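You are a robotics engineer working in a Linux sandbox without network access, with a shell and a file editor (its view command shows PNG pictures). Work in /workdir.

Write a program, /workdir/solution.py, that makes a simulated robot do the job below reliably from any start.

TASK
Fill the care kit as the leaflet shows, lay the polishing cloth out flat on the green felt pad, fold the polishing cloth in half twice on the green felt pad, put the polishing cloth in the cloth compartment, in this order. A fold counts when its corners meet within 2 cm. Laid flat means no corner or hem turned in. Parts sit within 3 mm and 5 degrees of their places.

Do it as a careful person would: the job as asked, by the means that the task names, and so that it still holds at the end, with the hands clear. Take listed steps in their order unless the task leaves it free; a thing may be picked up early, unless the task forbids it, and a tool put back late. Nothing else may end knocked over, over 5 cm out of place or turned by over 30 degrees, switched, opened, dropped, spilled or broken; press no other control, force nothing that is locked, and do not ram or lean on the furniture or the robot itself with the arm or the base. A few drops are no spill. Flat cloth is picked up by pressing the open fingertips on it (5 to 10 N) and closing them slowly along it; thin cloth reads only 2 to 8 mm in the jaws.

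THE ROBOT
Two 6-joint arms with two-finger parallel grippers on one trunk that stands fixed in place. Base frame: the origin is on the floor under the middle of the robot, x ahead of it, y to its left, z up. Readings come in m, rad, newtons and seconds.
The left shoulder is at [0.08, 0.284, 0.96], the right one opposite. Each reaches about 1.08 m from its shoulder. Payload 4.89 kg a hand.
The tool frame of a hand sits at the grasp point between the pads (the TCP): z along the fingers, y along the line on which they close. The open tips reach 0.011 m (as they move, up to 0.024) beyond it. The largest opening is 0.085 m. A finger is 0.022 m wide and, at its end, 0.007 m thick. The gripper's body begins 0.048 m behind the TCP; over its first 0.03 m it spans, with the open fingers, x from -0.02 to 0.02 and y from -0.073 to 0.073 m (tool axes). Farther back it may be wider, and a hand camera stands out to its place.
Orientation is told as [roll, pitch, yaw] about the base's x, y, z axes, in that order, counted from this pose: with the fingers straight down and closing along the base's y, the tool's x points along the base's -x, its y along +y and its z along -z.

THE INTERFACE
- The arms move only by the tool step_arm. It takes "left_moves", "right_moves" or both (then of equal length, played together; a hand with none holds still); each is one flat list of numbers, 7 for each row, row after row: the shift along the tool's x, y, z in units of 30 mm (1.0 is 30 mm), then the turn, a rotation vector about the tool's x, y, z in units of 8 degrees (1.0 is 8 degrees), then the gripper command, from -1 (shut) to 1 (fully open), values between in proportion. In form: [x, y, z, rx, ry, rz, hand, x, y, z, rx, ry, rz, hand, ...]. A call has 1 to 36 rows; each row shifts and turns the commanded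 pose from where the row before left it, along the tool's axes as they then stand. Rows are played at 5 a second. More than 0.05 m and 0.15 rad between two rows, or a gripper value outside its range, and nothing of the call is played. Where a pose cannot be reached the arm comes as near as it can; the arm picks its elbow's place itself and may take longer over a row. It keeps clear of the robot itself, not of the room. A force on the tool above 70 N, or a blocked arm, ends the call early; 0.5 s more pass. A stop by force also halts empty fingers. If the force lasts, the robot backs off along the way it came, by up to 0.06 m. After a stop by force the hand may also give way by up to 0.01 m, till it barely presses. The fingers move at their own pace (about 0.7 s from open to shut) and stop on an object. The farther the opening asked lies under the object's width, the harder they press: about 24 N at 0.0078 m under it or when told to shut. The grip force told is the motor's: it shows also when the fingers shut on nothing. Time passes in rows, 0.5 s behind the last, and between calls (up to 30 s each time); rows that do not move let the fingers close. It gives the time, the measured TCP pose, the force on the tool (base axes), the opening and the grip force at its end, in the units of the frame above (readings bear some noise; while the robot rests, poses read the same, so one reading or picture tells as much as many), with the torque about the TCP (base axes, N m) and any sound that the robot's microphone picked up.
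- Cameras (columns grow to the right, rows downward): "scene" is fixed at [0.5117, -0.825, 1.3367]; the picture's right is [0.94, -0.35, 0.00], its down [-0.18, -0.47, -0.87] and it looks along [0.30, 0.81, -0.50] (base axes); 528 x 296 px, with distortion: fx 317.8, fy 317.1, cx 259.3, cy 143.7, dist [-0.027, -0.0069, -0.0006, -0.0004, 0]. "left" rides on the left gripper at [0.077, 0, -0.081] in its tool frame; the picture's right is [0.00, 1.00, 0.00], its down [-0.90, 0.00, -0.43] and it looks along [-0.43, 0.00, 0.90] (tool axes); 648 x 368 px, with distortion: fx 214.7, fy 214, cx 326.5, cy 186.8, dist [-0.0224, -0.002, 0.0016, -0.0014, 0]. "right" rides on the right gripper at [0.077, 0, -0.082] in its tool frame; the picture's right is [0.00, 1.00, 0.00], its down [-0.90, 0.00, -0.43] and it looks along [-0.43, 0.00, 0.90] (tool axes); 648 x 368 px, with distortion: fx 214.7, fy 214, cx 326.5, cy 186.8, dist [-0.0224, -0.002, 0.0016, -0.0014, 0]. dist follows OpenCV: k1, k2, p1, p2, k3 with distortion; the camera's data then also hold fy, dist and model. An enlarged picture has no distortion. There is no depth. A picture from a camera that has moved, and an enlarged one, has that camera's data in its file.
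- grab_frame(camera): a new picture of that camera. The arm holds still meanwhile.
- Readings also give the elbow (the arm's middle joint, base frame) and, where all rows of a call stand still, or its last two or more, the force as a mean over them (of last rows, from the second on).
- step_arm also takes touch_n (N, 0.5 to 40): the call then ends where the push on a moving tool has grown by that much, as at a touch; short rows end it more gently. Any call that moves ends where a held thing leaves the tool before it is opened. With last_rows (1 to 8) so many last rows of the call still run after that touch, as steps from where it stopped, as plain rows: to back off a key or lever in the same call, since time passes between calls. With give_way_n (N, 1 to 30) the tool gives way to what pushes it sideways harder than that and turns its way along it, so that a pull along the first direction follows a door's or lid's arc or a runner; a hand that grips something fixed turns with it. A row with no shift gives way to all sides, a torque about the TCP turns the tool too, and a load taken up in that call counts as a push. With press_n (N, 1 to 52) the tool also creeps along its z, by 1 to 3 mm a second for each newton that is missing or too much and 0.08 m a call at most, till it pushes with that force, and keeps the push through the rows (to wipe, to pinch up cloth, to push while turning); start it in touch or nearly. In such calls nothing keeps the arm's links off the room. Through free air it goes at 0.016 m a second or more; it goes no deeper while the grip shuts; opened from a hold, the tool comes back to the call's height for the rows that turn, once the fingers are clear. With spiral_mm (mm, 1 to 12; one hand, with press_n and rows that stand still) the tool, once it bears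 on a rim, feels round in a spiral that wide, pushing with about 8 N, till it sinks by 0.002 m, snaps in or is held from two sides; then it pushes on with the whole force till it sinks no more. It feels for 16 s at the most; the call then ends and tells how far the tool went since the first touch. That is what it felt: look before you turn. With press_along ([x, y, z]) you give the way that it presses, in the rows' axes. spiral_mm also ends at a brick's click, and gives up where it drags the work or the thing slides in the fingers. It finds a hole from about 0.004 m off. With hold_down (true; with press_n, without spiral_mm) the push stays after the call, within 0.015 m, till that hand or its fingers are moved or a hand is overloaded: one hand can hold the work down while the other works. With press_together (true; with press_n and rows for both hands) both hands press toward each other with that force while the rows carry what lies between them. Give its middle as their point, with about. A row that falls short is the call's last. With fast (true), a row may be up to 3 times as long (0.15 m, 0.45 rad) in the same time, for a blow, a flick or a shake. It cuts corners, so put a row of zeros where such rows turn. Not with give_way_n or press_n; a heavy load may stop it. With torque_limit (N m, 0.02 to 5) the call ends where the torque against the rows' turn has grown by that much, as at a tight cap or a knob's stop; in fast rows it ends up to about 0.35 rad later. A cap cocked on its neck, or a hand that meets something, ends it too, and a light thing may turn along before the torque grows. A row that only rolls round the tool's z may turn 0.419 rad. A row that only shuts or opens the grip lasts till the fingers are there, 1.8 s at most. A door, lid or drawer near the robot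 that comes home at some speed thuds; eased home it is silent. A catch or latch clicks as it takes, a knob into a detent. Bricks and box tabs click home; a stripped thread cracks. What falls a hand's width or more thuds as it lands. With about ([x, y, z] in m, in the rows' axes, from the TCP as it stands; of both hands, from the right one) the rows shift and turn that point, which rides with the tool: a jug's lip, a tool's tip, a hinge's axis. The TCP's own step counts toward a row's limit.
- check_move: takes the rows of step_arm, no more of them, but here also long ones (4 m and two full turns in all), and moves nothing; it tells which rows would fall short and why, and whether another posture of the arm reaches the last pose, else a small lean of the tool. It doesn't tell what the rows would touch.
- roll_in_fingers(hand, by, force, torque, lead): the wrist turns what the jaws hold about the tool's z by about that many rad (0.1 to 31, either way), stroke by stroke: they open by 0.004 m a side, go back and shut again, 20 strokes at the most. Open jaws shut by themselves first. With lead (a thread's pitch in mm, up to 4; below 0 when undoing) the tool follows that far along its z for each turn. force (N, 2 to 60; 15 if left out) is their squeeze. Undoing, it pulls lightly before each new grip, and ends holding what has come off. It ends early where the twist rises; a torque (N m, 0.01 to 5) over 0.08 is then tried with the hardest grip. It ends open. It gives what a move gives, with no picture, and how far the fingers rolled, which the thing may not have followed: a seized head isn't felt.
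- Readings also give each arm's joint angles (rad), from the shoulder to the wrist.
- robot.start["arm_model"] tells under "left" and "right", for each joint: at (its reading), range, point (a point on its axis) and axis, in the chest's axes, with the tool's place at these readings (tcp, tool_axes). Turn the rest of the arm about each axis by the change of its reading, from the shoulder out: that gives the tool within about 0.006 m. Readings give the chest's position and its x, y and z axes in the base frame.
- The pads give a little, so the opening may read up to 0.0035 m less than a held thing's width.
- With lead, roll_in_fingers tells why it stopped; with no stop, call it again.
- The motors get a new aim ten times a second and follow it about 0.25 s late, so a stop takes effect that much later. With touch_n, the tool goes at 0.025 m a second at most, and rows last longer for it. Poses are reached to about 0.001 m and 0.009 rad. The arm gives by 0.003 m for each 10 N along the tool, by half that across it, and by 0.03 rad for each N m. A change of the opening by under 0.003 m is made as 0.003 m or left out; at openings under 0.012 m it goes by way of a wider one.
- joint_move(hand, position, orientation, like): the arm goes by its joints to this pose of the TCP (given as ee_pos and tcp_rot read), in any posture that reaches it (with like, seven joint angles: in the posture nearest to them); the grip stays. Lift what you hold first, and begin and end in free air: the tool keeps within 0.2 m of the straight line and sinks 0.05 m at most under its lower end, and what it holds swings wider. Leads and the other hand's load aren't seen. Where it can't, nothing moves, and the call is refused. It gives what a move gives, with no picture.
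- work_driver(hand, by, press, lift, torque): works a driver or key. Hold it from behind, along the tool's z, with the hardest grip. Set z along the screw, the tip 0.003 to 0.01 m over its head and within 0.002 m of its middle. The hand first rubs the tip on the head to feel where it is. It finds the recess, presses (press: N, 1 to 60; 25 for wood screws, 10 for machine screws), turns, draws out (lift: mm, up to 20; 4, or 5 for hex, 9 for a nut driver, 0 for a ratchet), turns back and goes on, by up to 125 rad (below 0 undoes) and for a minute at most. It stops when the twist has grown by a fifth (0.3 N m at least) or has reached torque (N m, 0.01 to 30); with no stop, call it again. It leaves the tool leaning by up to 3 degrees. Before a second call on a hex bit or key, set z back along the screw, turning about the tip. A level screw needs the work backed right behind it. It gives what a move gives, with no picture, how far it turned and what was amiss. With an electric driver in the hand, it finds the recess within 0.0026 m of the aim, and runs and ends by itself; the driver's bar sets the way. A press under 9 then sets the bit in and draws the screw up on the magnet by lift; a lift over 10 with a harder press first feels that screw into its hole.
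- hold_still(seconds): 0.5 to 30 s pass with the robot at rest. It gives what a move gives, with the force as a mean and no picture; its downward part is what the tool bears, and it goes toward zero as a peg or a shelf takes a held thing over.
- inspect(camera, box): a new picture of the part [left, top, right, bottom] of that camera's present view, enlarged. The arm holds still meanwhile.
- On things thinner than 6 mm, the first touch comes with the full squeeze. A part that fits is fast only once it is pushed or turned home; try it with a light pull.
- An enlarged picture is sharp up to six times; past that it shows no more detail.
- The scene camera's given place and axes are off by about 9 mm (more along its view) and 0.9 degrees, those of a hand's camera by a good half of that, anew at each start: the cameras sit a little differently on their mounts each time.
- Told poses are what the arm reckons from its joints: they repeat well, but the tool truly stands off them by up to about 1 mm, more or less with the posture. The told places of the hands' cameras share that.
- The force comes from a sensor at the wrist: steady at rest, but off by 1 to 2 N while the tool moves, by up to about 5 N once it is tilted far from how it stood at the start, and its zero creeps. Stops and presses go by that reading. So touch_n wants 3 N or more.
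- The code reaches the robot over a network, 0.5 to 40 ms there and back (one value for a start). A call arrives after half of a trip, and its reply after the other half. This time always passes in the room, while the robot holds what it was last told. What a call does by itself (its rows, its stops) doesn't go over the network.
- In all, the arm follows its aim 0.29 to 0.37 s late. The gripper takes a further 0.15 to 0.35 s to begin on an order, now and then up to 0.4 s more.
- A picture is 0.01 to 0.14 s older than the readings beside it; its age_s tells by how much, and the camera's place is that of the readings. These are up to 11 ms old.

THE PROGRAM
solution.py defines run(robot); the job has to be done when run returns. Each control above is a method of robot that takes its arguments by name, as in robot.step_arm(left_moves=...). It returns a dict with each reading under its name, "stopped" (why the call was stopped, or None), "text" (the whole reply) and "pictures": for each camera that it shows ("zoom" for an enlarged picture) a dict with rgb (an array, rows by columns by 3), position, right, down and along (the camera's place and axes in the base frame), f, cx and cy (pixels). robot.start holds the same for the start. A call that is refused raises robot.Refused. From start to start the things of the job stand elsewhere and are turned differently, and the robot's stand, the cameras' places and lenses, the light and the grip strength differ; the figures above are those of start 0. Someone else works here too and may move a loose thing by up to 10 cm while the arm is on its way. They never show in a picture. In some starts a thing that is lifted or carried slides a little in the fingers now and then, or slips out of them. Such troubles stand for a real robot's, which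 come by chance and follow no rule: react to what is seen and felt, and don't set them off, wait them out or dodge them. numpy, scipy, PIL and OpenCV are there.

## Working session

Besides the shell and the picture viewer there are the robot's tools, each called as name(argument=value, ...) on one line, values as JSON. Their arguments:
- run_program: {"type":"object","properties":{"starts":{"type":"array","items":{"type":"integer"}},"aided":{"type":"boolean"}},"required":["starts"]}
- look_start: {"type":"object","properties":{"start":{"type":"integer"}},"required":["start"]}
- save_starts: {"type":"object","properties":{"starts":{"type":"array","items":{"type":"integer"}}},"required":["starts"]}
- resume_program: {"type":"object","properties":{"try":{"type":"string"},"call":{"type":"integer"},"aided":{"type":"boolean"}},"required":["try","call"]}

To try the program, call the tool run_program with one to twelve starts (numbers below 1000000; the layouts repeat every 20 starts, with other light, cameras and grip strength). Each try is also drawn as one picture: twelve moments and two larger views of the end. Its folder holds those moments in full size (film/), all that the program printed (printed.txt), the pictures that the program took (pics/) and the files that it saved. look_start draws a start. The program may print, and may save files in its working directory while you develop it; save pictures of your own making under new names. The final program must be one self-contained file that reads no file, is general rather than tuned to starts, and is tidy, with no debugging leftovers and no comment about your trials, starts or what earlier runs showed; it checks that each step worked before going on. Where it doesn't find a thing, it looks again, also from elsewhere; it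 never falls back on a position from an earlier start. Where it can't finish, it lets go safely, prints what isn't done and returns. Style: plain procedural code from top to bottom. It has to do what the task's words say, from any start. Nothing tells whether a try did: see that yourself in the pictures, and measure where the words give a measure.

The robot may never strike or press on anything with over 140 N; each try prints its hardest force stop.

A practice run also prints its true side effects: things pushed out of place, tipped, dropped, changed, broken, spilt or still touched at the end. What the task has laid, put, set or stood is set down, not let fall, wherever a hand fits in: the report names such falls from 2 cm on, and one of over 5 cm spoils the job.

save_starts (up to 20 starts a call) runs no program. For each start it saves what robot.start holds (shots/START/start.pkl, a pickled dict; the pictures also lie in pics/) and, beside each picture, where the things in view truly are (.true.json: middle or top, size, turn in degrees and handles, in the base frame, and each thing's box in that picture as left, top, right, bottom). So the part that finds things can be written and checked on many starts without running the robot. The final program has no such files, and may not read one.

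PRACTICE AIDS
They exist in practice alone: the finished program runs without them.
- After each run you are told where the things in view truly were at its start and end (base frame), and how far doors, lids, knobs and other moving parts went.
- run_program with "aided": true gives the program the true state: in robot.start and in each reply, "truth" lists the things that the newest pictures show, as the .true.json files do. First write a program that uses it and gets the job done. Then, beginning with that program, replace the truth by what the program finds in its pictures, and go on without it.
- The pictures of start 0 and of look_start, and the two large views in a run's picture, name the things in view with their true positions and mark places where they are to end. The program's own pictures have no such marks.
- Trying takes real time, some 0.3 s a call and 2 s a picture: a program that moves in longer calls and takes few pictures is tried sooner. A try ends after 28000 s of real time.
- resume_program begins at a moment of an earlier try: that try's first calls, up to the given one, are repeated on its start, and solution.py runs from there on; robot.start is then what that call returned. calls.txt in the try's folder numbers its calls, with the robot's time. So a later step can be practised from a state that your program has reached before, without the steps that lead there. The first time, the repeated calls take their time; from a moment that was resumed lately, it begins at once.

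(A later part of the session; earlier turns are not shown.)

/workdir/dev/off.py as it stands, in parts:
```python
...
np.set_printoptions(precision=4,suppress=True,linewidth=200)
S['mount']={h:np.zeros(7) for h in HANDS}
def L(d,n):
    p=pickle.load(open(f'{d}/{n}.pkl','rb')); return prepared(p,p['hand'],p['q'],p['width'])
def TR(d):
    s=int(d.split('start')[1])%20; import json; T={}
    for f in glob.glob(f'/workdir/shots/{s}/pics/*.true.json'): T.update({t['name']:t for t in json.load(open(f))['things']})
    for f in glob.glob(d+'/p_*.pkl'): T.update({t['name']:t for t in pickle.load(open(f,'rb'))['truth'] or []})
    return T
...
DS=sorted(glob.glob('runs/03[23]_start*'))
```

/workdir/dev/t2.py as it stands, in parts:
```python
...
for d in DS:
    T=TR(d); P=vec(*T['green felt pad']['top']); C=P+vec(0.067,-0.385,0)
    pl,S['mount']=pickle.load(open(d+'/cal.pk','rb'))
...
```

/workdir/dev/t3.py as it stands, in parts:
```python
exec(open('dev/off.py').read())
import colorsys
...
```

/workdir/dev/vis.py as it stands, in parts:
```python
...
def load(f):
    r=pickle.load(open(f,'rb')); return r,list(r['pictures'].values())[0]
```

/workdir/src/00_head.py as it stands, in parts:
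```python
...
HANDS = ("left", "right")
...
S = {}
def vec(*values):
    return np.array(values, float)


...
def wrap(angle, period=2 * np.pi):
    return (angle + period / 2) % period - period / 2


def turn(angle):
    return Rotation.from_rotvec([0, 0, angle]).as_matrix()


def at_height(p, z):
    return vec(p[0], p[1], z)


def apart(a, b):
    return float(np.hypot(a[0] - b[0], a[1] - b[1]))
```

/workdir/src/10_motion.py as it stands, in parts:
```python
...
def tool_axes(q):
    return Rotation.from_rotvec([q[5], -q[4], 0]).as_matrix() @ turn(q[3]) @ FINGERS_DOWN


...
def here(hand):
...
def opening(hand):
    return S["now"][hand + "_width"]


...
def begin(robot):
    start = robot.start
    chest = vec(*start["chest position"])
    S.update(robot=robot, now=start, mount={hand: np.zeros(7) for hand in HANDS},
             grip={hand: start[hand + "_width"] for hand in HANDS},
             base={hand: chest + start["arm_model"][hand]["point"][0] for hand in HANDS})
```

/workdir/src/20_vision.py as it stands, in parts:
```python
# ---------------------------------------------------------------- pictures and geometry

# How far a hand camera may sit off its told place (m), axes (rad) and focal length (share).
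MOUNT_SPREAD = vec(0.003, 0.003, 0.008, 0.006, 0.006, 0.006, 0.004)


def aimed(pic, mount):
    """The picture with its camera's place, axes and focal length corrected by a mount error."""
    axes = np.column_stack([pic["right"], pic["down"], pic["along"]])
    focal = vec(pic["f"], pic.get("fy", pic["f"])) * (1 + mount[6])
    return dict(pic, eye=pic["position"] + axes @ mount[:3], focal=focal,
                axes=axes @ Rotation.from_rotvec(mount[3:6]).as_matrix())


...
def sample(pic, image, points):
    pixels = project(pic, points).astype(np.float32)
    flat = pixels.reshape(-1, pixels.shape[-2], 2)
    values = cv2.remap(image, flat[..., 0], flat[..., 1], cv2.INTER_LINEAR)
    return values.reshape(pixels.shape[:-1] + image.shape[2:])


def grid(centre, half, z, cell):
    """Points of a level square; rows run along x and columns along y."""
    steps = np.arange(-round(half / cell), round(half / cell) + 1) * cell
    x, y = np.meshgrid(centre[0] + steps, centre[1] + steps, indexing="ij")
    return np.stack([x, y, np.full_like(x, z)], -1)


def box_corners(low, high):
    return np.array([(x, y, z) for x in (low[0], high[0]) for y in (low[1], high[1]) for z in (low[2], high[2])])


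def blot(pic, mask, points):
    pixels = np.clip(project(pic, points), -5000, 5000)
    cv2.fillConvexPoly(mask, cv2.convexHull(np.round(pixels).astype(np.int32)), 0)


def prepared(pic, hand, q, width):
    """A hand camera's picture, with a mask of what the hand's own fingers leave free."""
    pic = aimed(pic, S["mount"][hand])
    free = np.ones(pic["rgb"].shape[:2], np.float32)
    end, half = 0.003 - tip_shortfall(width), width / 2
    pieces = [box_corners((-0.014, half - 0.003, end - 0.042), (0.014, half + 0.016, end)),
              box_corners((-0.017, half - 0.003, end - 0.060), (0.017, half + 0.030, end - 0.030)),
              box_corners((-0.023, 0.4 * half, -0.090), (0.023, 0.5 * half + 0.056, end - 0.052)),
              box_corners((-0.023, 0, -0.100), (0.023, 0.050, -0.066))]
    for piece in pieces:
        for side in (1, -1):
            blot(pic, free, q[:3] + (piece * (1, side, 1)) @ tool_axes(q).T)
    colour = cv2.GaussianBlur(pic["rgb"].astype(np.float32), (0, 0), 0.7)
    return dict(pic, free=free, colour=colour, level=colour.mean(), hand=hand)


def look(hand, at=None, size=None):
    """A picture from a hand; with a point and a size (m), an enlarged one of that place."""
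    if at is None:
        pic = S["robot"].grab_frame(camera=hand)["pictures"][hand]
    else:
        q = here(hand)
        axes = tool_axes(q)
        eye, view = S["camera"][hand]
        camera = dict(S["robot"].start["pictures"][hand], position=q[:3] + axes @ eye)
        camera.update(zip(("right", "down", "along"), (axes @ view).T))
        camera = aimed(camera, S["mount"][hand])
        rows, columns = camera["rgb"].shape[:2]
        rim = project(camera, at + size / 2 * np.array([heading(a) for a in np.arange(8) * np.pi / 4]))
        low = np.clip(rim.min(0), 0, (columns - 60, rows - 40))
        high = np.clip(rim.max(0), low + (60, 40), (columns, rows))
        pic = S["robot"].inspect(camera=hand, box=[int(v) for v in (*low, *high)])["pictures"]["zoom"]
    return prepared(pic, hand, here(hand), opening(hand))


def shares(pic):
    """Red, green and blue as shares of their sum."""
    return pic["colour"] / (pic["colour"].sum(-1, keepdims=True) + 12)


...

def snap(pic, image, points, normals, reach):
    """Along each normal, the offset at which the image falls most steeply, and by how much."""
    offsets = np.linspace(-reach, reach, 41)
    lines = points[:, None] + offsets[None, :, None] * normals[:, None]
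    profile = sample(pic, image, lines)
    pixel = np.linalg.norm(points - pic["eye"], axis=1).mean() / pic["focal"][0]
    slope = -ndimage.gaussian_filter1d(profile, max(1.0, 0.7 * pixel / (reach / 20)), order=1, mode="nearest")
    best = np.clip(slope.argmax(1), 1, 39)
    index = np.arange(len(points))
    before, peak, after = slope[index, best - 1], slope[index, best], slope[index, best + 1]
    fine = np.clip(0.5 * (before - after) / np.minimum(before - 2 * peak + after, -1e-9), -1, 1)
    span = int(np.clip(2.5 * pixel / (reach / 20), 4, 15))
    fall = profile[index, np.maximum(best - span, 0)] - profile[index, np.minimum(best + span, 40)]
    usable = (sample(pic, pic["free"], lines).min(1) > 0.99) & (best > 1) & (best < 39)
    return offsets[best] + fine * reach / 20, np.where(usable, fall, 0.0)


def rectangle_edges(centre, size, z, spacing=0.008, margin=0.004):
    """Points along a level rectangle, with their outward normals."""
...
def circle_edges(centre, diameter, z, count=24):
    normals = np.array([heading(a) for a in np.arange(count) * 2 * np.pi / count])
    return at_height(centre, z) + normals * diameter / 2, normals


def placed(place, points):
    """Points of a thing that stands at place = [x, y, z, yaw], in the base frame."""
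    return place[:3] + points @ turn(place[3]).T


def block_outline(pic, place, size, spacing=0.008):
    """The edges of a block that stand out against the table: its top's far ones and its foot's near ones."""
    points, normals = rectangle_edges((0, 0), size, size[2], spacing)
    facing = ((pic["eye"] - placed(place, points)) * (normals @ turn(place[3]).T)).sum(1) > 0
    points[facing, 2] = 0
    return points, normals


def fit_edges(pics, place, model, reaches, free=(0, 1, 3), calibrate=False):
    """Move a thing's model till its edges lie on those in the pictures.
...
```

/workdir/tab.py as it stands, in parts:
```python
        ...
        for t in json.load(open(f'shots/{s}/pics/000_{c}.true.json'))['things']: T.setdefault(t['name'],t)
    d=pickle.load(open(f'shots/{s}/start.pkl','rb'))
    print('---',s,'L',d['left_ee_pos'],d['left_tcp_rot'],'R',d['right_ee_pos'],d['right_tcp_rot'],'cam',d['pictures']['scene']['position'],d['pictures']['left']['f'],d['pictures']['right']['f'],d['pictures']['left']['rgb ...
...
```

View /workdir/v/a.png

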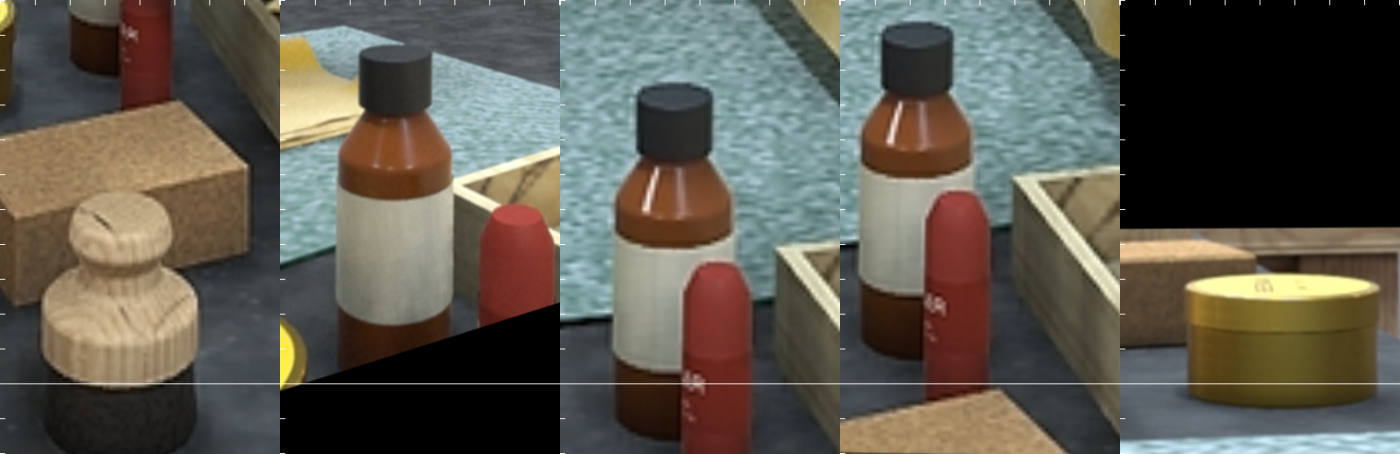

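```bash
cd /workdir && python - <<'E'
s=open('src/20_vision.py').read()
s=s.replace('''# How far a hand camera may sit off its told place (m), axes (rad) and focal length (share).
MOUNT_SPREAD = vec(0.003, 0.003, 0.008, 0.006, 0.006, 0.006, 0.004)
''','''# How far a hand camera may sit off its told place (m) and axes (rad).
MOUNT_SPREAD = vec(0.003, 0.003, 0.008, 0.006, 0.006, 0.006)

# Colours as ranges of log(red / green), log(green / blue) and log(brightness), against the table's grey.
TONES = {
    "felt": ((-2.0, -0.13), (-0.1, 0.6), (-1.0, 2.0)),
    "pine": ((-0.04, 0.22), (0.10, 0.50), (0.45, 3.0)),
    "beech": ((0.06, 0.32), (0.17, 0.48), (0.55, 3.0)),
    "cork": ((0.17, 0.42), (0.27, 0.60), (0.45, 3.0)),
    "yellow": ((-0.10, 0.30), (0.33, 3.0), (0.15, 3.0)),
    "brown": ((0.28, 1.00), (0.33, 2.0), (-0.3, 0.80)),
    "red": ((0.50, 2.00), (-0.02, 0.40), (-0.2, 2.0)),
    "black": ((-0.20, 0.25), (-0.20, 0.25), (-4.0, -0.36)),
    "table": ((-0.10, 0.12), (-0.10, 0.12), (-0.9, 0.45)),
}
''')
s=s.replace("camera's place, axes and focal length corrected","camera's place and axes corrected").replace(' * (1 + mount[6])','').replace('mount[3:6]','mount[3:]')
a=s.index('    colour = cv2.GaussianBlur(pic["rgb"]'); b=s.index('def look(')
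s=s[:a]+'''    colour = cv2.GaussianBlur(pic["rgb"].astype(np.float32), (0, 0), 0.7) + 4
    light = colour.mean(-1)
    dim = (free > 0) & (light > 30) & (light < 140)
    if hand not in S["grey"]:
        plain = dim & (np.ptp(colour, axis=-1) < 0.3 * light) & (colour[..., 1] < 1.12 * colour[..., 0])
        S["grey"][hand] = np.median(colour[plain], 0)
    relative = np.log(colour / S["grey"][hand])
    tones = np.dstack([relative[..., 0] - relative[..., 1], relative[..., 1] - relative[..., 2], relative.max(-1)])
    plain = dim & (np.abs(tones[..., :2]).max(-1) < 0.08)
    level = np.median(tones[..., 2][plain]) if plain.mean() > 0.03 else 0.0
    tones[..., 2] -= level
    balanced = np.exp(relative - level).astype(np.float32)
    return dict(pic, free=free, tones=tones.astype(np.float32), balanced=balanced, hand=hand)


def likeness(pic, tone):
    """For each pixel, from 0 to 1, how well it has this colour."""
    low, high = np.transpose(TONES[tone])
    inside = np.minimum(pic["tones"] - low, high - pic["tones"]) / (0.06, 0.08, 0.2)
    return np.clip(inside.min(-1) + 0.5, 0, 1).astype(np.float32)


def mix(pic, red, green, blue):
    return pic["balanced"] @ np.float32((red, green, blue))


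'''+s[b:]
a=s.index('def shares(pic):'); b=s.index('def snap(')
s=s[:a]+'''def plan_view(pics, tone, centre, half, heights, cell):
    """Map of where a colour stands at these heights, and of how many pictures see each place."""
    total = seen = 0.0
    for pic in pics:
        image = np.dstack([likeness(pic, tone) * pic["free"], pic["free"]])
        for z in heights:
            layer = sample(pic, image, grid(centre, half, z, cell))
            total, seen = total + layer[..., 0], seen + layer[..., 1]
    return total / np.maximum(seen, 0.5), seen / len(heights)


def best_match(plan, centre, cell, size, yaws, border, allowed=None):
    """Where a disc (size: diameter) or rectangle (size: two sides) stands out best on a map."""
    reach = int((np.linalg.norm(size) / 2 + border) / cell) + 2
    local = grid((0, 0), reach * cell, 0, cell)
    best = (-1.0, None, 0.0)
    for yaw in yaws:
        if np.size(size) == 1:
            beyond = np.linalg.norm(local, axis=-1) - size / 2
        else:
            beyond = (np.abs(local @ turn(yaw))[..., :2] - np.divide(size, 2)).max(-1)
        inside, ring = beyond < 0, (beyond > 0) & (beyond < border)
        kernel = (inside / inside.sum() - ring / ring.sum()).astype(np.float32)
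        score = cv2.filter2D(plan.astype(np.float32), -1, kernel, borderType=cv2.BORDER_CONSTANT)
        if allowed is not None:
            score[~allowed] = -1
        index = np.unravel_index(score.argmax(), score.shape)
        if score[index] > best[0]:
            best = (float(score[index]), centre[:2] + (vec(*index) - plan.shape[0] // 2) * cell, yaw)
    return best


'''+s[b:]
s=s.replace("np.zeros(7)","np.zeros(6)")
open('src/20_vision.py','w').write(s)
s=open('src/10_motion.py').read()
s=s.replace('''    S.update(robot=robot, now=start, mount={hand: np.zeros(7) for hand in HANDS},
             grip={hand: start[hand + "_width"] for hand in HANDS},
             base={hand: chest + start["arm_model"][hand]["point"][0] for hand in HANDS})
''','''    S.clear()
    S.update(robot=robot, now=start, grey={}, mount={}, grip={}, base={}, camera={})
    for hand in HANDS:
        S["mount"][hand] = np.zeros(6)
        S["grip"][hand] = opening(hand)
        S["base"][hand] = chest + start["arm_model"][hand]["point"][0]
        q, pic = here(hand), start["pictures"][hand]
        view = np.column_stack([pic["right"], pic["down"], pic["along"]])
        S["camera"][hand] = (tool_axes(q).T @ (pic["position"] - q[:3]), tool_axes(q).T @ view)
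''')
open('src/10_motion.py','w').write(s)
E
sed -i 's/np.zeros(7)/np.zeros(6)/; s/^S\[.mount.\]=/S["grey"]={}; S["mount"]=/' dev/off.py
cat > src/30_find.py <<'E'
# ---------------------------------------------------------------- the pad, the tray and the parts

PAD_SIZE = (0.346, 0.346, 0.003)
TRAY_SIZE = (0.202, 0.342, 0.034)
TRAY_FLOOR = 0.006
TRAY_PLATE = 0.022
TRAY_WALL = 0.006
COMPARTMENT = vec(0, 0.07, TRAY_FLOOR)
PLAY = 0.002

# The parts in the leaflet's order. size: diameter or sides; rim: height at which that outline shows
# from above; hold: height of the fingertips on the part; width: what the jaws then close on.
PARTS = {
    "wax tin": dict(size=0.056, height=0.031, rim=0.031, hold=0.019, width=0.056, tone="yellow"),
    "cork block": dict(size=(0.080, 0.050), height=0.030, rim=0.030, hold=0.019, width=0.050, tone="cork"),
    "wax brush": dict(size=0.044, height=0.060, rim=0.032, hold=0.041, width=0.028, tone="beech"),
    "oil bottle": dict(size=0.034, height=0.091, rim=0.061, hold=0.040, width=0.034, tone="brown"),
    "red wax stick": dict(size=0.018, height=0.062, rim=0.052, hold=0.034, width=0.018, tone="red"),
    "yellow wax stick": dict(size=0.018, height=0.062, rim=0.052, hold=0.034, width=0.018, tone="yellow"),
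    "black wax stick": dict(size=0.018, height=0.062, rim=0.052, hold=0.034, width=0.018, tone="black"),
}

# The pockets in the tray's own frame.
POCKETS = {
    "wax tin": (0.058, -0.070), "cork block": (-0.030, -0.068), "wax brush": (0.060, -0.135),
    "oil bottle": (0.004, -0.135), "red wax stick": (-0.076, -0.151),
    "yellow wax stick": (-0.076, -0.113), "black wax stick": (-0.043, -0.132),
}


def outline(size, z, centre=(0, 0)):
    if np.size(size) == 1:
        return circle_edges(centre, size, z, 32)
    return rectangle_edges(centre, size, z, spacing=0.006)


def pad_model(pic, place):
    return [(mix(pic, -1, 1, 0), *block_outline(pic, place, PAD_SIZE), 0.08)]


def tray_model(pic, place):
    wood = mix(pic, 1, 0, 0)
    edges = [(wood, *block_outline(pic, place, TRAY_SIZE), 0.3)]
    for name, centre in S["pockets"].items():
        if name not in S["packed"]:
            edges.append((-wood, *outline(np.add(PARTS[name]["size"], PLAY), TRAY_PLATE, centre), 0.09))
    return edges


def find_pad(pic, table):
    """The pad's place, from one picture; its known size tells the table's height."""
    centre, cell = pic["eye"][:2] + (0.2, 0), 0.004
    for _ in range(2):
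        plan = plan_view([pic], "felt", centre, 0.6, [table], cell)[0]
        score, spot, yaw = best_match(plan, centre, cell, PAD_SIZE[:2], np.radians(range(-30, 31, 3)), 0.03)
        if score < 0.55:
            return None
        place, met = fit_edges([pic], vec(*spot, table, yaw), pad_model, (0.02, 0.01, 0.005), (0, 1, 2, 3))
        table = place[2]
    return place if met > 0.35 else None


def find_front_edge(pics, pad):
    """The x of the table's front edge before the pad."""
    ahead = np.arange(0.008, 0.2, 0.001)
    lines = np.array([[(pad[0] - PAD_SIZE[0] / 2 - a, pad[1] + y, pad[2]) for a in ahead]
                      for y in np.linspace(-0.15, 0.15, 31)])
    ends = []
    for pic in pics:
        off = (sample(pic, likeness(pic, "table"), lines) < 0.5) & (sample(pic, pic["free"], lines) > 0.99)
        off = ndimage.binary_opening(off, np.ones((1, 5)))
        ends += list(ahead[off.argmax(1)][off.any(1)])
    return pad[0] - PAD_SIZE[0] / 2 - np.median(ends) if len(ends) > 8 else None


def find_tray(pics, near, half):
    cell, z = 0.003, S["table"] + TRAY_SIZE[2]
    plan, seen = plan_view(pics, "pine", near, half + 0.22, [z], cell)
    plan[seen < 0.3] = 0.4
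    allowed = np.abs(grid((0, 0), half + 0.22, 0, cell)).max(-1) < half
    score, spot, yaw = best_match(plan, near, cell, TRAY_SIZE[:2], np.radians(range(-45, 46, 3)), 0.02, allowed)
    fits = [fit_edges(pics, vec(*spot, S["table"], yaw + flip), tray_model, (0.016, 0.008, 0.004, 0.003))
            for flip in (0, np.pi)]
    place, met = max(fits, key=lambda fit: fit[1])
    return place if score > 0.3 and met > 0.3 else None


def part_points(name, place, margin=0.0):
    """Points on the surface of a part that stands at a place."""
    part = PARTS[name]
    levels = np.linspace(0, part["height"], int(part["height"] / 0.012) + 2)
    return placed(place, np.concatenate([outline(np.add(part["size"], 2 * margin), z)[0] for z in levels]))


def without(pics, shapes):
    """The pictures with these convex things masked out."""
    pics = [dict(pic, free=pic["free"].copy()) for pic in pics]
    for pic in pics:
        for points in shapes:
            blot(pic, pic["free"], points)
    return pics


def tray_points(margin=0.0):
    half = np.divide(TRAY_SIZE, 2) + margin
    return placed(S["tray"], box_corners((-half[0], -half[1], 0), (half[0], half[1], TRAY_SIZE[2])))


def foot_height(spot):
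    on_pad = np.abs((at_height(spot, 0) - S["pad"][:3]) @ turn(S["pad"][3]))[:2].max() < PAD_SIZE[0] / 2
    return S["table"] + on_pad * PAD_SIZE[2]


def match_part(pics, name, centre, half, foot, cell=0.002):
    """The best place for an upright part near a point, and how well it stands out there."""
    part = PARTS[name]
    slim = np.max(part["size"]) < 0.02
    heights = (0.012, 0.024, 0.036, 0.048) if slim else (part["rim"],)
    span = half + np.max(part["size"])
    plan = plan_view(pics, part["tone"], centre, span, foot + vec(*heights), cell)[0]
    cells = grid(centre, span, 0, cell)
    allowed = (cells[..., 0] > S["edge"]) & (np.abs(cells[..., :2] - centre[:2]).max(-1) <= half)
    yaws = [0.0] if np.size(part["size"]) == 1 else np.radians(range(-90, 90, 6))
    score, spot, yaw = best_match(plan, centre, cell, part["size"], yaws, 0.008, allowed)
    return score, None if spot is None else vec(*spot, foot, yaw)


def part_model(name):
    part = PARTS[name]
    weights = {"black": (-1, -1, -1), "red": (2, -2, 0)}.get(part["tone"], (1, 0, -1))
    return lambda pic, place: [(mix(pic, *weights), *outline(part["size"], part["rim"]), 0.15)]


def fit_part(pic, name, place):
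    free = (0, 1) if np.size(PARTS[name]["size"]) == 1 else (0, 1, 3)
    return fit_edges([pic], place, part_model(name), (0.005, 0.003, 0.002), free)


def spot_parts(pics, centre, half):
    """Note where the loose parts stand, the large ones first so that they are not taken for small ones."""
    shapes = [tray_points(0.004)] + [part_points(name, pocket_place(name), 0.003) for name in S["packed"]]
    scores = {}
    for name in PARTS:
        if name not in S["packed"]:
            scores[name], place = match_part(without(pics, shapes), name, centre, half, S["table"])
            if scores[name] > LEAST_MATCH[PARTS[name]["tone"]]:
                S["loose"][name] = vec(*place[:2], foot_height(place), place[3])
            if name in S["loose"]:
                shapes.append(part_points(name, S["loose"][name], 0.003))
    return scores


def pocket_place(name):
    return vec(*placed(S["tray"], vec(*S["pockets"][name], TRAY_FLOOR)), S["tray"][3])


LEAST_MATCH = {k: 0.0 for k in TONES}

E
cat > dev/t4.py <<'E'
exec(open('dev/off.py').read())
import time
for d in DS:
    T=TR(d); P=vec(*T['green felt pad']['top']); C=P+vec(0.067,-0.385,0); s=int(d[-2:])%20
    S.update(grey={},mount={h:np.zeros(6) for h in HANDS},packed=[],loose={},pockets=POCKETS,table=0.74,base={'left':vec(.06,.42,.96),'right':vec(.06,-.42,.96)})
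    t0=time.time(); S['now']=r=pickle.load(open(f'shots/{s}/start.pkl','rb'))
    p=prepared(r['pictures']['left'],'left',here('left'),0.085); pad=find_pad(p,0.75); S['grey']={}
    pics=[L(d,f'L{k}') for k in range(4)]; pl,met=fit_edges(pics,[*pad[:2],0.74,pad[3]],pad_model,[0.02,0.008,0.004],(0,1,3),True); S['pad']=pl
    pics=[L(d,f'L{k}') for k in range(4)]; S['edge']=find_front_edge(pics,pl)
    tr=find_tray([L(d,'R0')],P+[0,-0.3,0],0.3); t1=time.time()
    print(d[-2:],'pad',np.round((pad-[*P[:2],0.74,0])*1000),round(met,2),'edge',round((S['edge']-P[0]+0.2)*1000,1),'tray',np.round((tr-[*C[:2],0.74,0])*1000),round(t1-t0,1))
    S['tray'],met=fit_edges([L(d,f'R{k}') for k in range(4)],tr,tray_model,[0.016,0.008,0.004,0.003],(0,1,3),True)
    pickle.dump({k:S[k] for k in ('grey','mount','pad','edge','tray')},open(d+'/cal.pk','wb'))
    sc=spot_parts([L(d,'R0')],C+[-0.1,-0.08,0],0.42)
    print('   ',' '.join(f"{sc[n]:.2f}/{apart(S['loose'][n],T[n]['centre'])*1000:.0f}" for n in PARTS),round(time.time()-t1,1),end=' | ')
    for n in PARTS:
        p=L(d,'p_'+n.replace(' ','_')); c=vec(*T[n]['centre']); s2,pl=match_part([p],n,c+[0.01,0.005,0],0.03,0.74,0.001); pl,met=fit_part(p,n,pl)
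        print(f"{s2:.2f} {met:.1f} {(pl[0]-c[0])*1000:.1f},{(pl[1]-c[1])*1000:.1f}"+(f" y{np.degrees(wrap(pl[3]-np.radians(T[n]['yaw']+90),np.pi)):.1f}" if 'cork' in n else ''),end='; ')
    print()
E
python dev/t4.py
```

```text
20 pad [1. 7. 6. 1.] 0.94 edge -2.0 tray [-2. -2.  0.  6.] 1.0
    0.87/1 0.91/2 0.93/1 0.39/3 0.64/2 0.84/1 0.51/4 1.0 | 0.62 1.0 -0.5,0.8; 0.93 1.0 -0.6,0.7 y-0.1; 0.97 1.0 -0.1,0.4; 0.31 1.0 -0.6,0.7; 0.86 1.0 -0.6,0.5; 0.59 1.0 0.4,0.3; 0.27 1.0 0.0,0.9; 
21 pad [ -5.  -7.  12. -13.] 0.94 edge -3.3 tray [-0. -5.  0.  6.] 1.0
    0.88/1 0.90/2 0.90/0 0.39/1 0.82/3 0.06/16 0.58/295 1.1 | 0.74 1.0 1.2,0.0; 0.97 1.0 0.4,0.1 y0.2; 0.98 1.0 0.9,0.3; 0.30 1.0 0.2,-0.4; 0.84 0.9 0.9,0.4; 0.81 1.0 0.6,-0.5; 0.24 0.9 1.0,0.6; 
24 pad [-5.  3.  0. 12.] 0.95 edge -1.6 tray [ -1.  -2.   0. -11.] 1.0
    0.86/0 0.93/2 0.84/1 0.41/4 0.63/1 0.57/2 0.57/191 1.1 | 0.81 1.0 -0.9,0.3; 0.97 1.0 -0.8,0.3 y0.5; 0.97 1.0 -0.8,0.4; 0.31 0.8 -0.4,0.1; 0.83 0.8 0.4,0.6; 0.80 0.8 0.5,0.3; 0.44 0.8 -0.1,-0.1; 
25 pad [-6. -1.  7.  9.] 0.91 edge -1.2 tray [-3. -1.  0. -8.] 1.0
    0.89/2 0.83/2 0.90/1 0.33/376 0.63/1 0.60/4 0.61/65 1.1 | 0.74 1.0 0.2,0.4; 0.92 1.0 0.3,0.3 y0.1; 0.97 1.0 1.1,-0.4; 0.32 0.9 1.2,0.8; 0.77 0.8 0.9,0.8; 0.82 0.8 1.5,1.2; 0.31 0.8 0.6,0.7; 
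26 pad [ -9.  -1.  16. -10.] 0.93 edge -3.0 tray [-2. -5.  0.  5.] 1.0
    0.91/3 0.90/3 0.50/12 0.43/352 0.89/1 0.58/3 0.61/6 1.1 | 0.69 1.0 -1.4,0.8; 0.96 1.0 -0.6,0.7 y-0.2; 0.97 1.0 -0.3,1.0; 0.33 1.0 -0.9,1.0; 0.85 0.9 -0.8,1.1; 0.83 1.0 0.1,1.2; 0.29 1.0 -0.3,1.4; 
27 pad [4. 3. 1. 9.] 0.92 edge -1.0 tray [ 7. -3.  0. -6.] 1.0
    0.91/1 0.89/4 0.93/1 0.30/236 0.62/4 0.66/1 0.52/6 1.1 | 0.80 1.0 0.4,0.4; 0.95 1.0 0.2,-0.9 y0.2; 0.97 1.0 0.7,-0.2; 0.35 0.8 0.6,0.1; 0.78 0.9 0.8,0.1; 0.75 0.8 1.3,0.2; 0.45 0.7 1.0,-0.4; Traceback (most recent call last):
  File "/workdir/dev/t4.py", line 8, in <module>
    pics=[L(d,f'L{k}') for k in range(4)]; pl,met=fit_edges(pics,[*pad[:2],0.74,pad[3]],pad_model,[0.02,0.008,0.004],(0,1,3),True); S['pad']=pl
                                                                   ~~~^^^^
TypeError: 'NoneType' object is not subscriptable
```

```bash
cd /workdir && ls && wc -l src/* dev/*
```

```text
dev
mont.py
pics
runs
shots
solution.py
src
stack.py
start0
tab.py
v
   46 src/00_head.py
  139 src/10_motion.py
  265 src/20_vision.py
  158 src/30_find.py
  223 dev/base.py
   23 dev/d1.py
   10 dev/dbg.py
   18 dev/e1.py
   14 dev/e10.py
   22 dev/e11.py
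   15 dev/e12.py
    7 dev/e13.py
   21 dev/e14.py
   16 dev/e15.py
   23 dev/e16.py
   20 dev/e17.py
   18 dev/e18.py
    9 dev/e19.py
   25 dev/e2.py
   16 dev/e20.py
   14 dev/e21.py
   16 dev/e22.py
   18 dev/e23.py
   17 dev/e3.py
   27 dev/e4.py
   24 dev/e5.py
   15 dev/e6.py
   17 dev/e7.py
   16 dev/e8.py
   17 dev/e9.py
   15 dev/kin.py
   12 dev/m1.py
   15 dev/m4.py
   12 dev/mm.py
    9 dev/mp.py
   19 dev/off.py
   19 dev/t1.py
   48 dev/t2.py
   21 dev/t3.py
   19 dev/t4.py
   10 dev/vis.py
 1468 total
```

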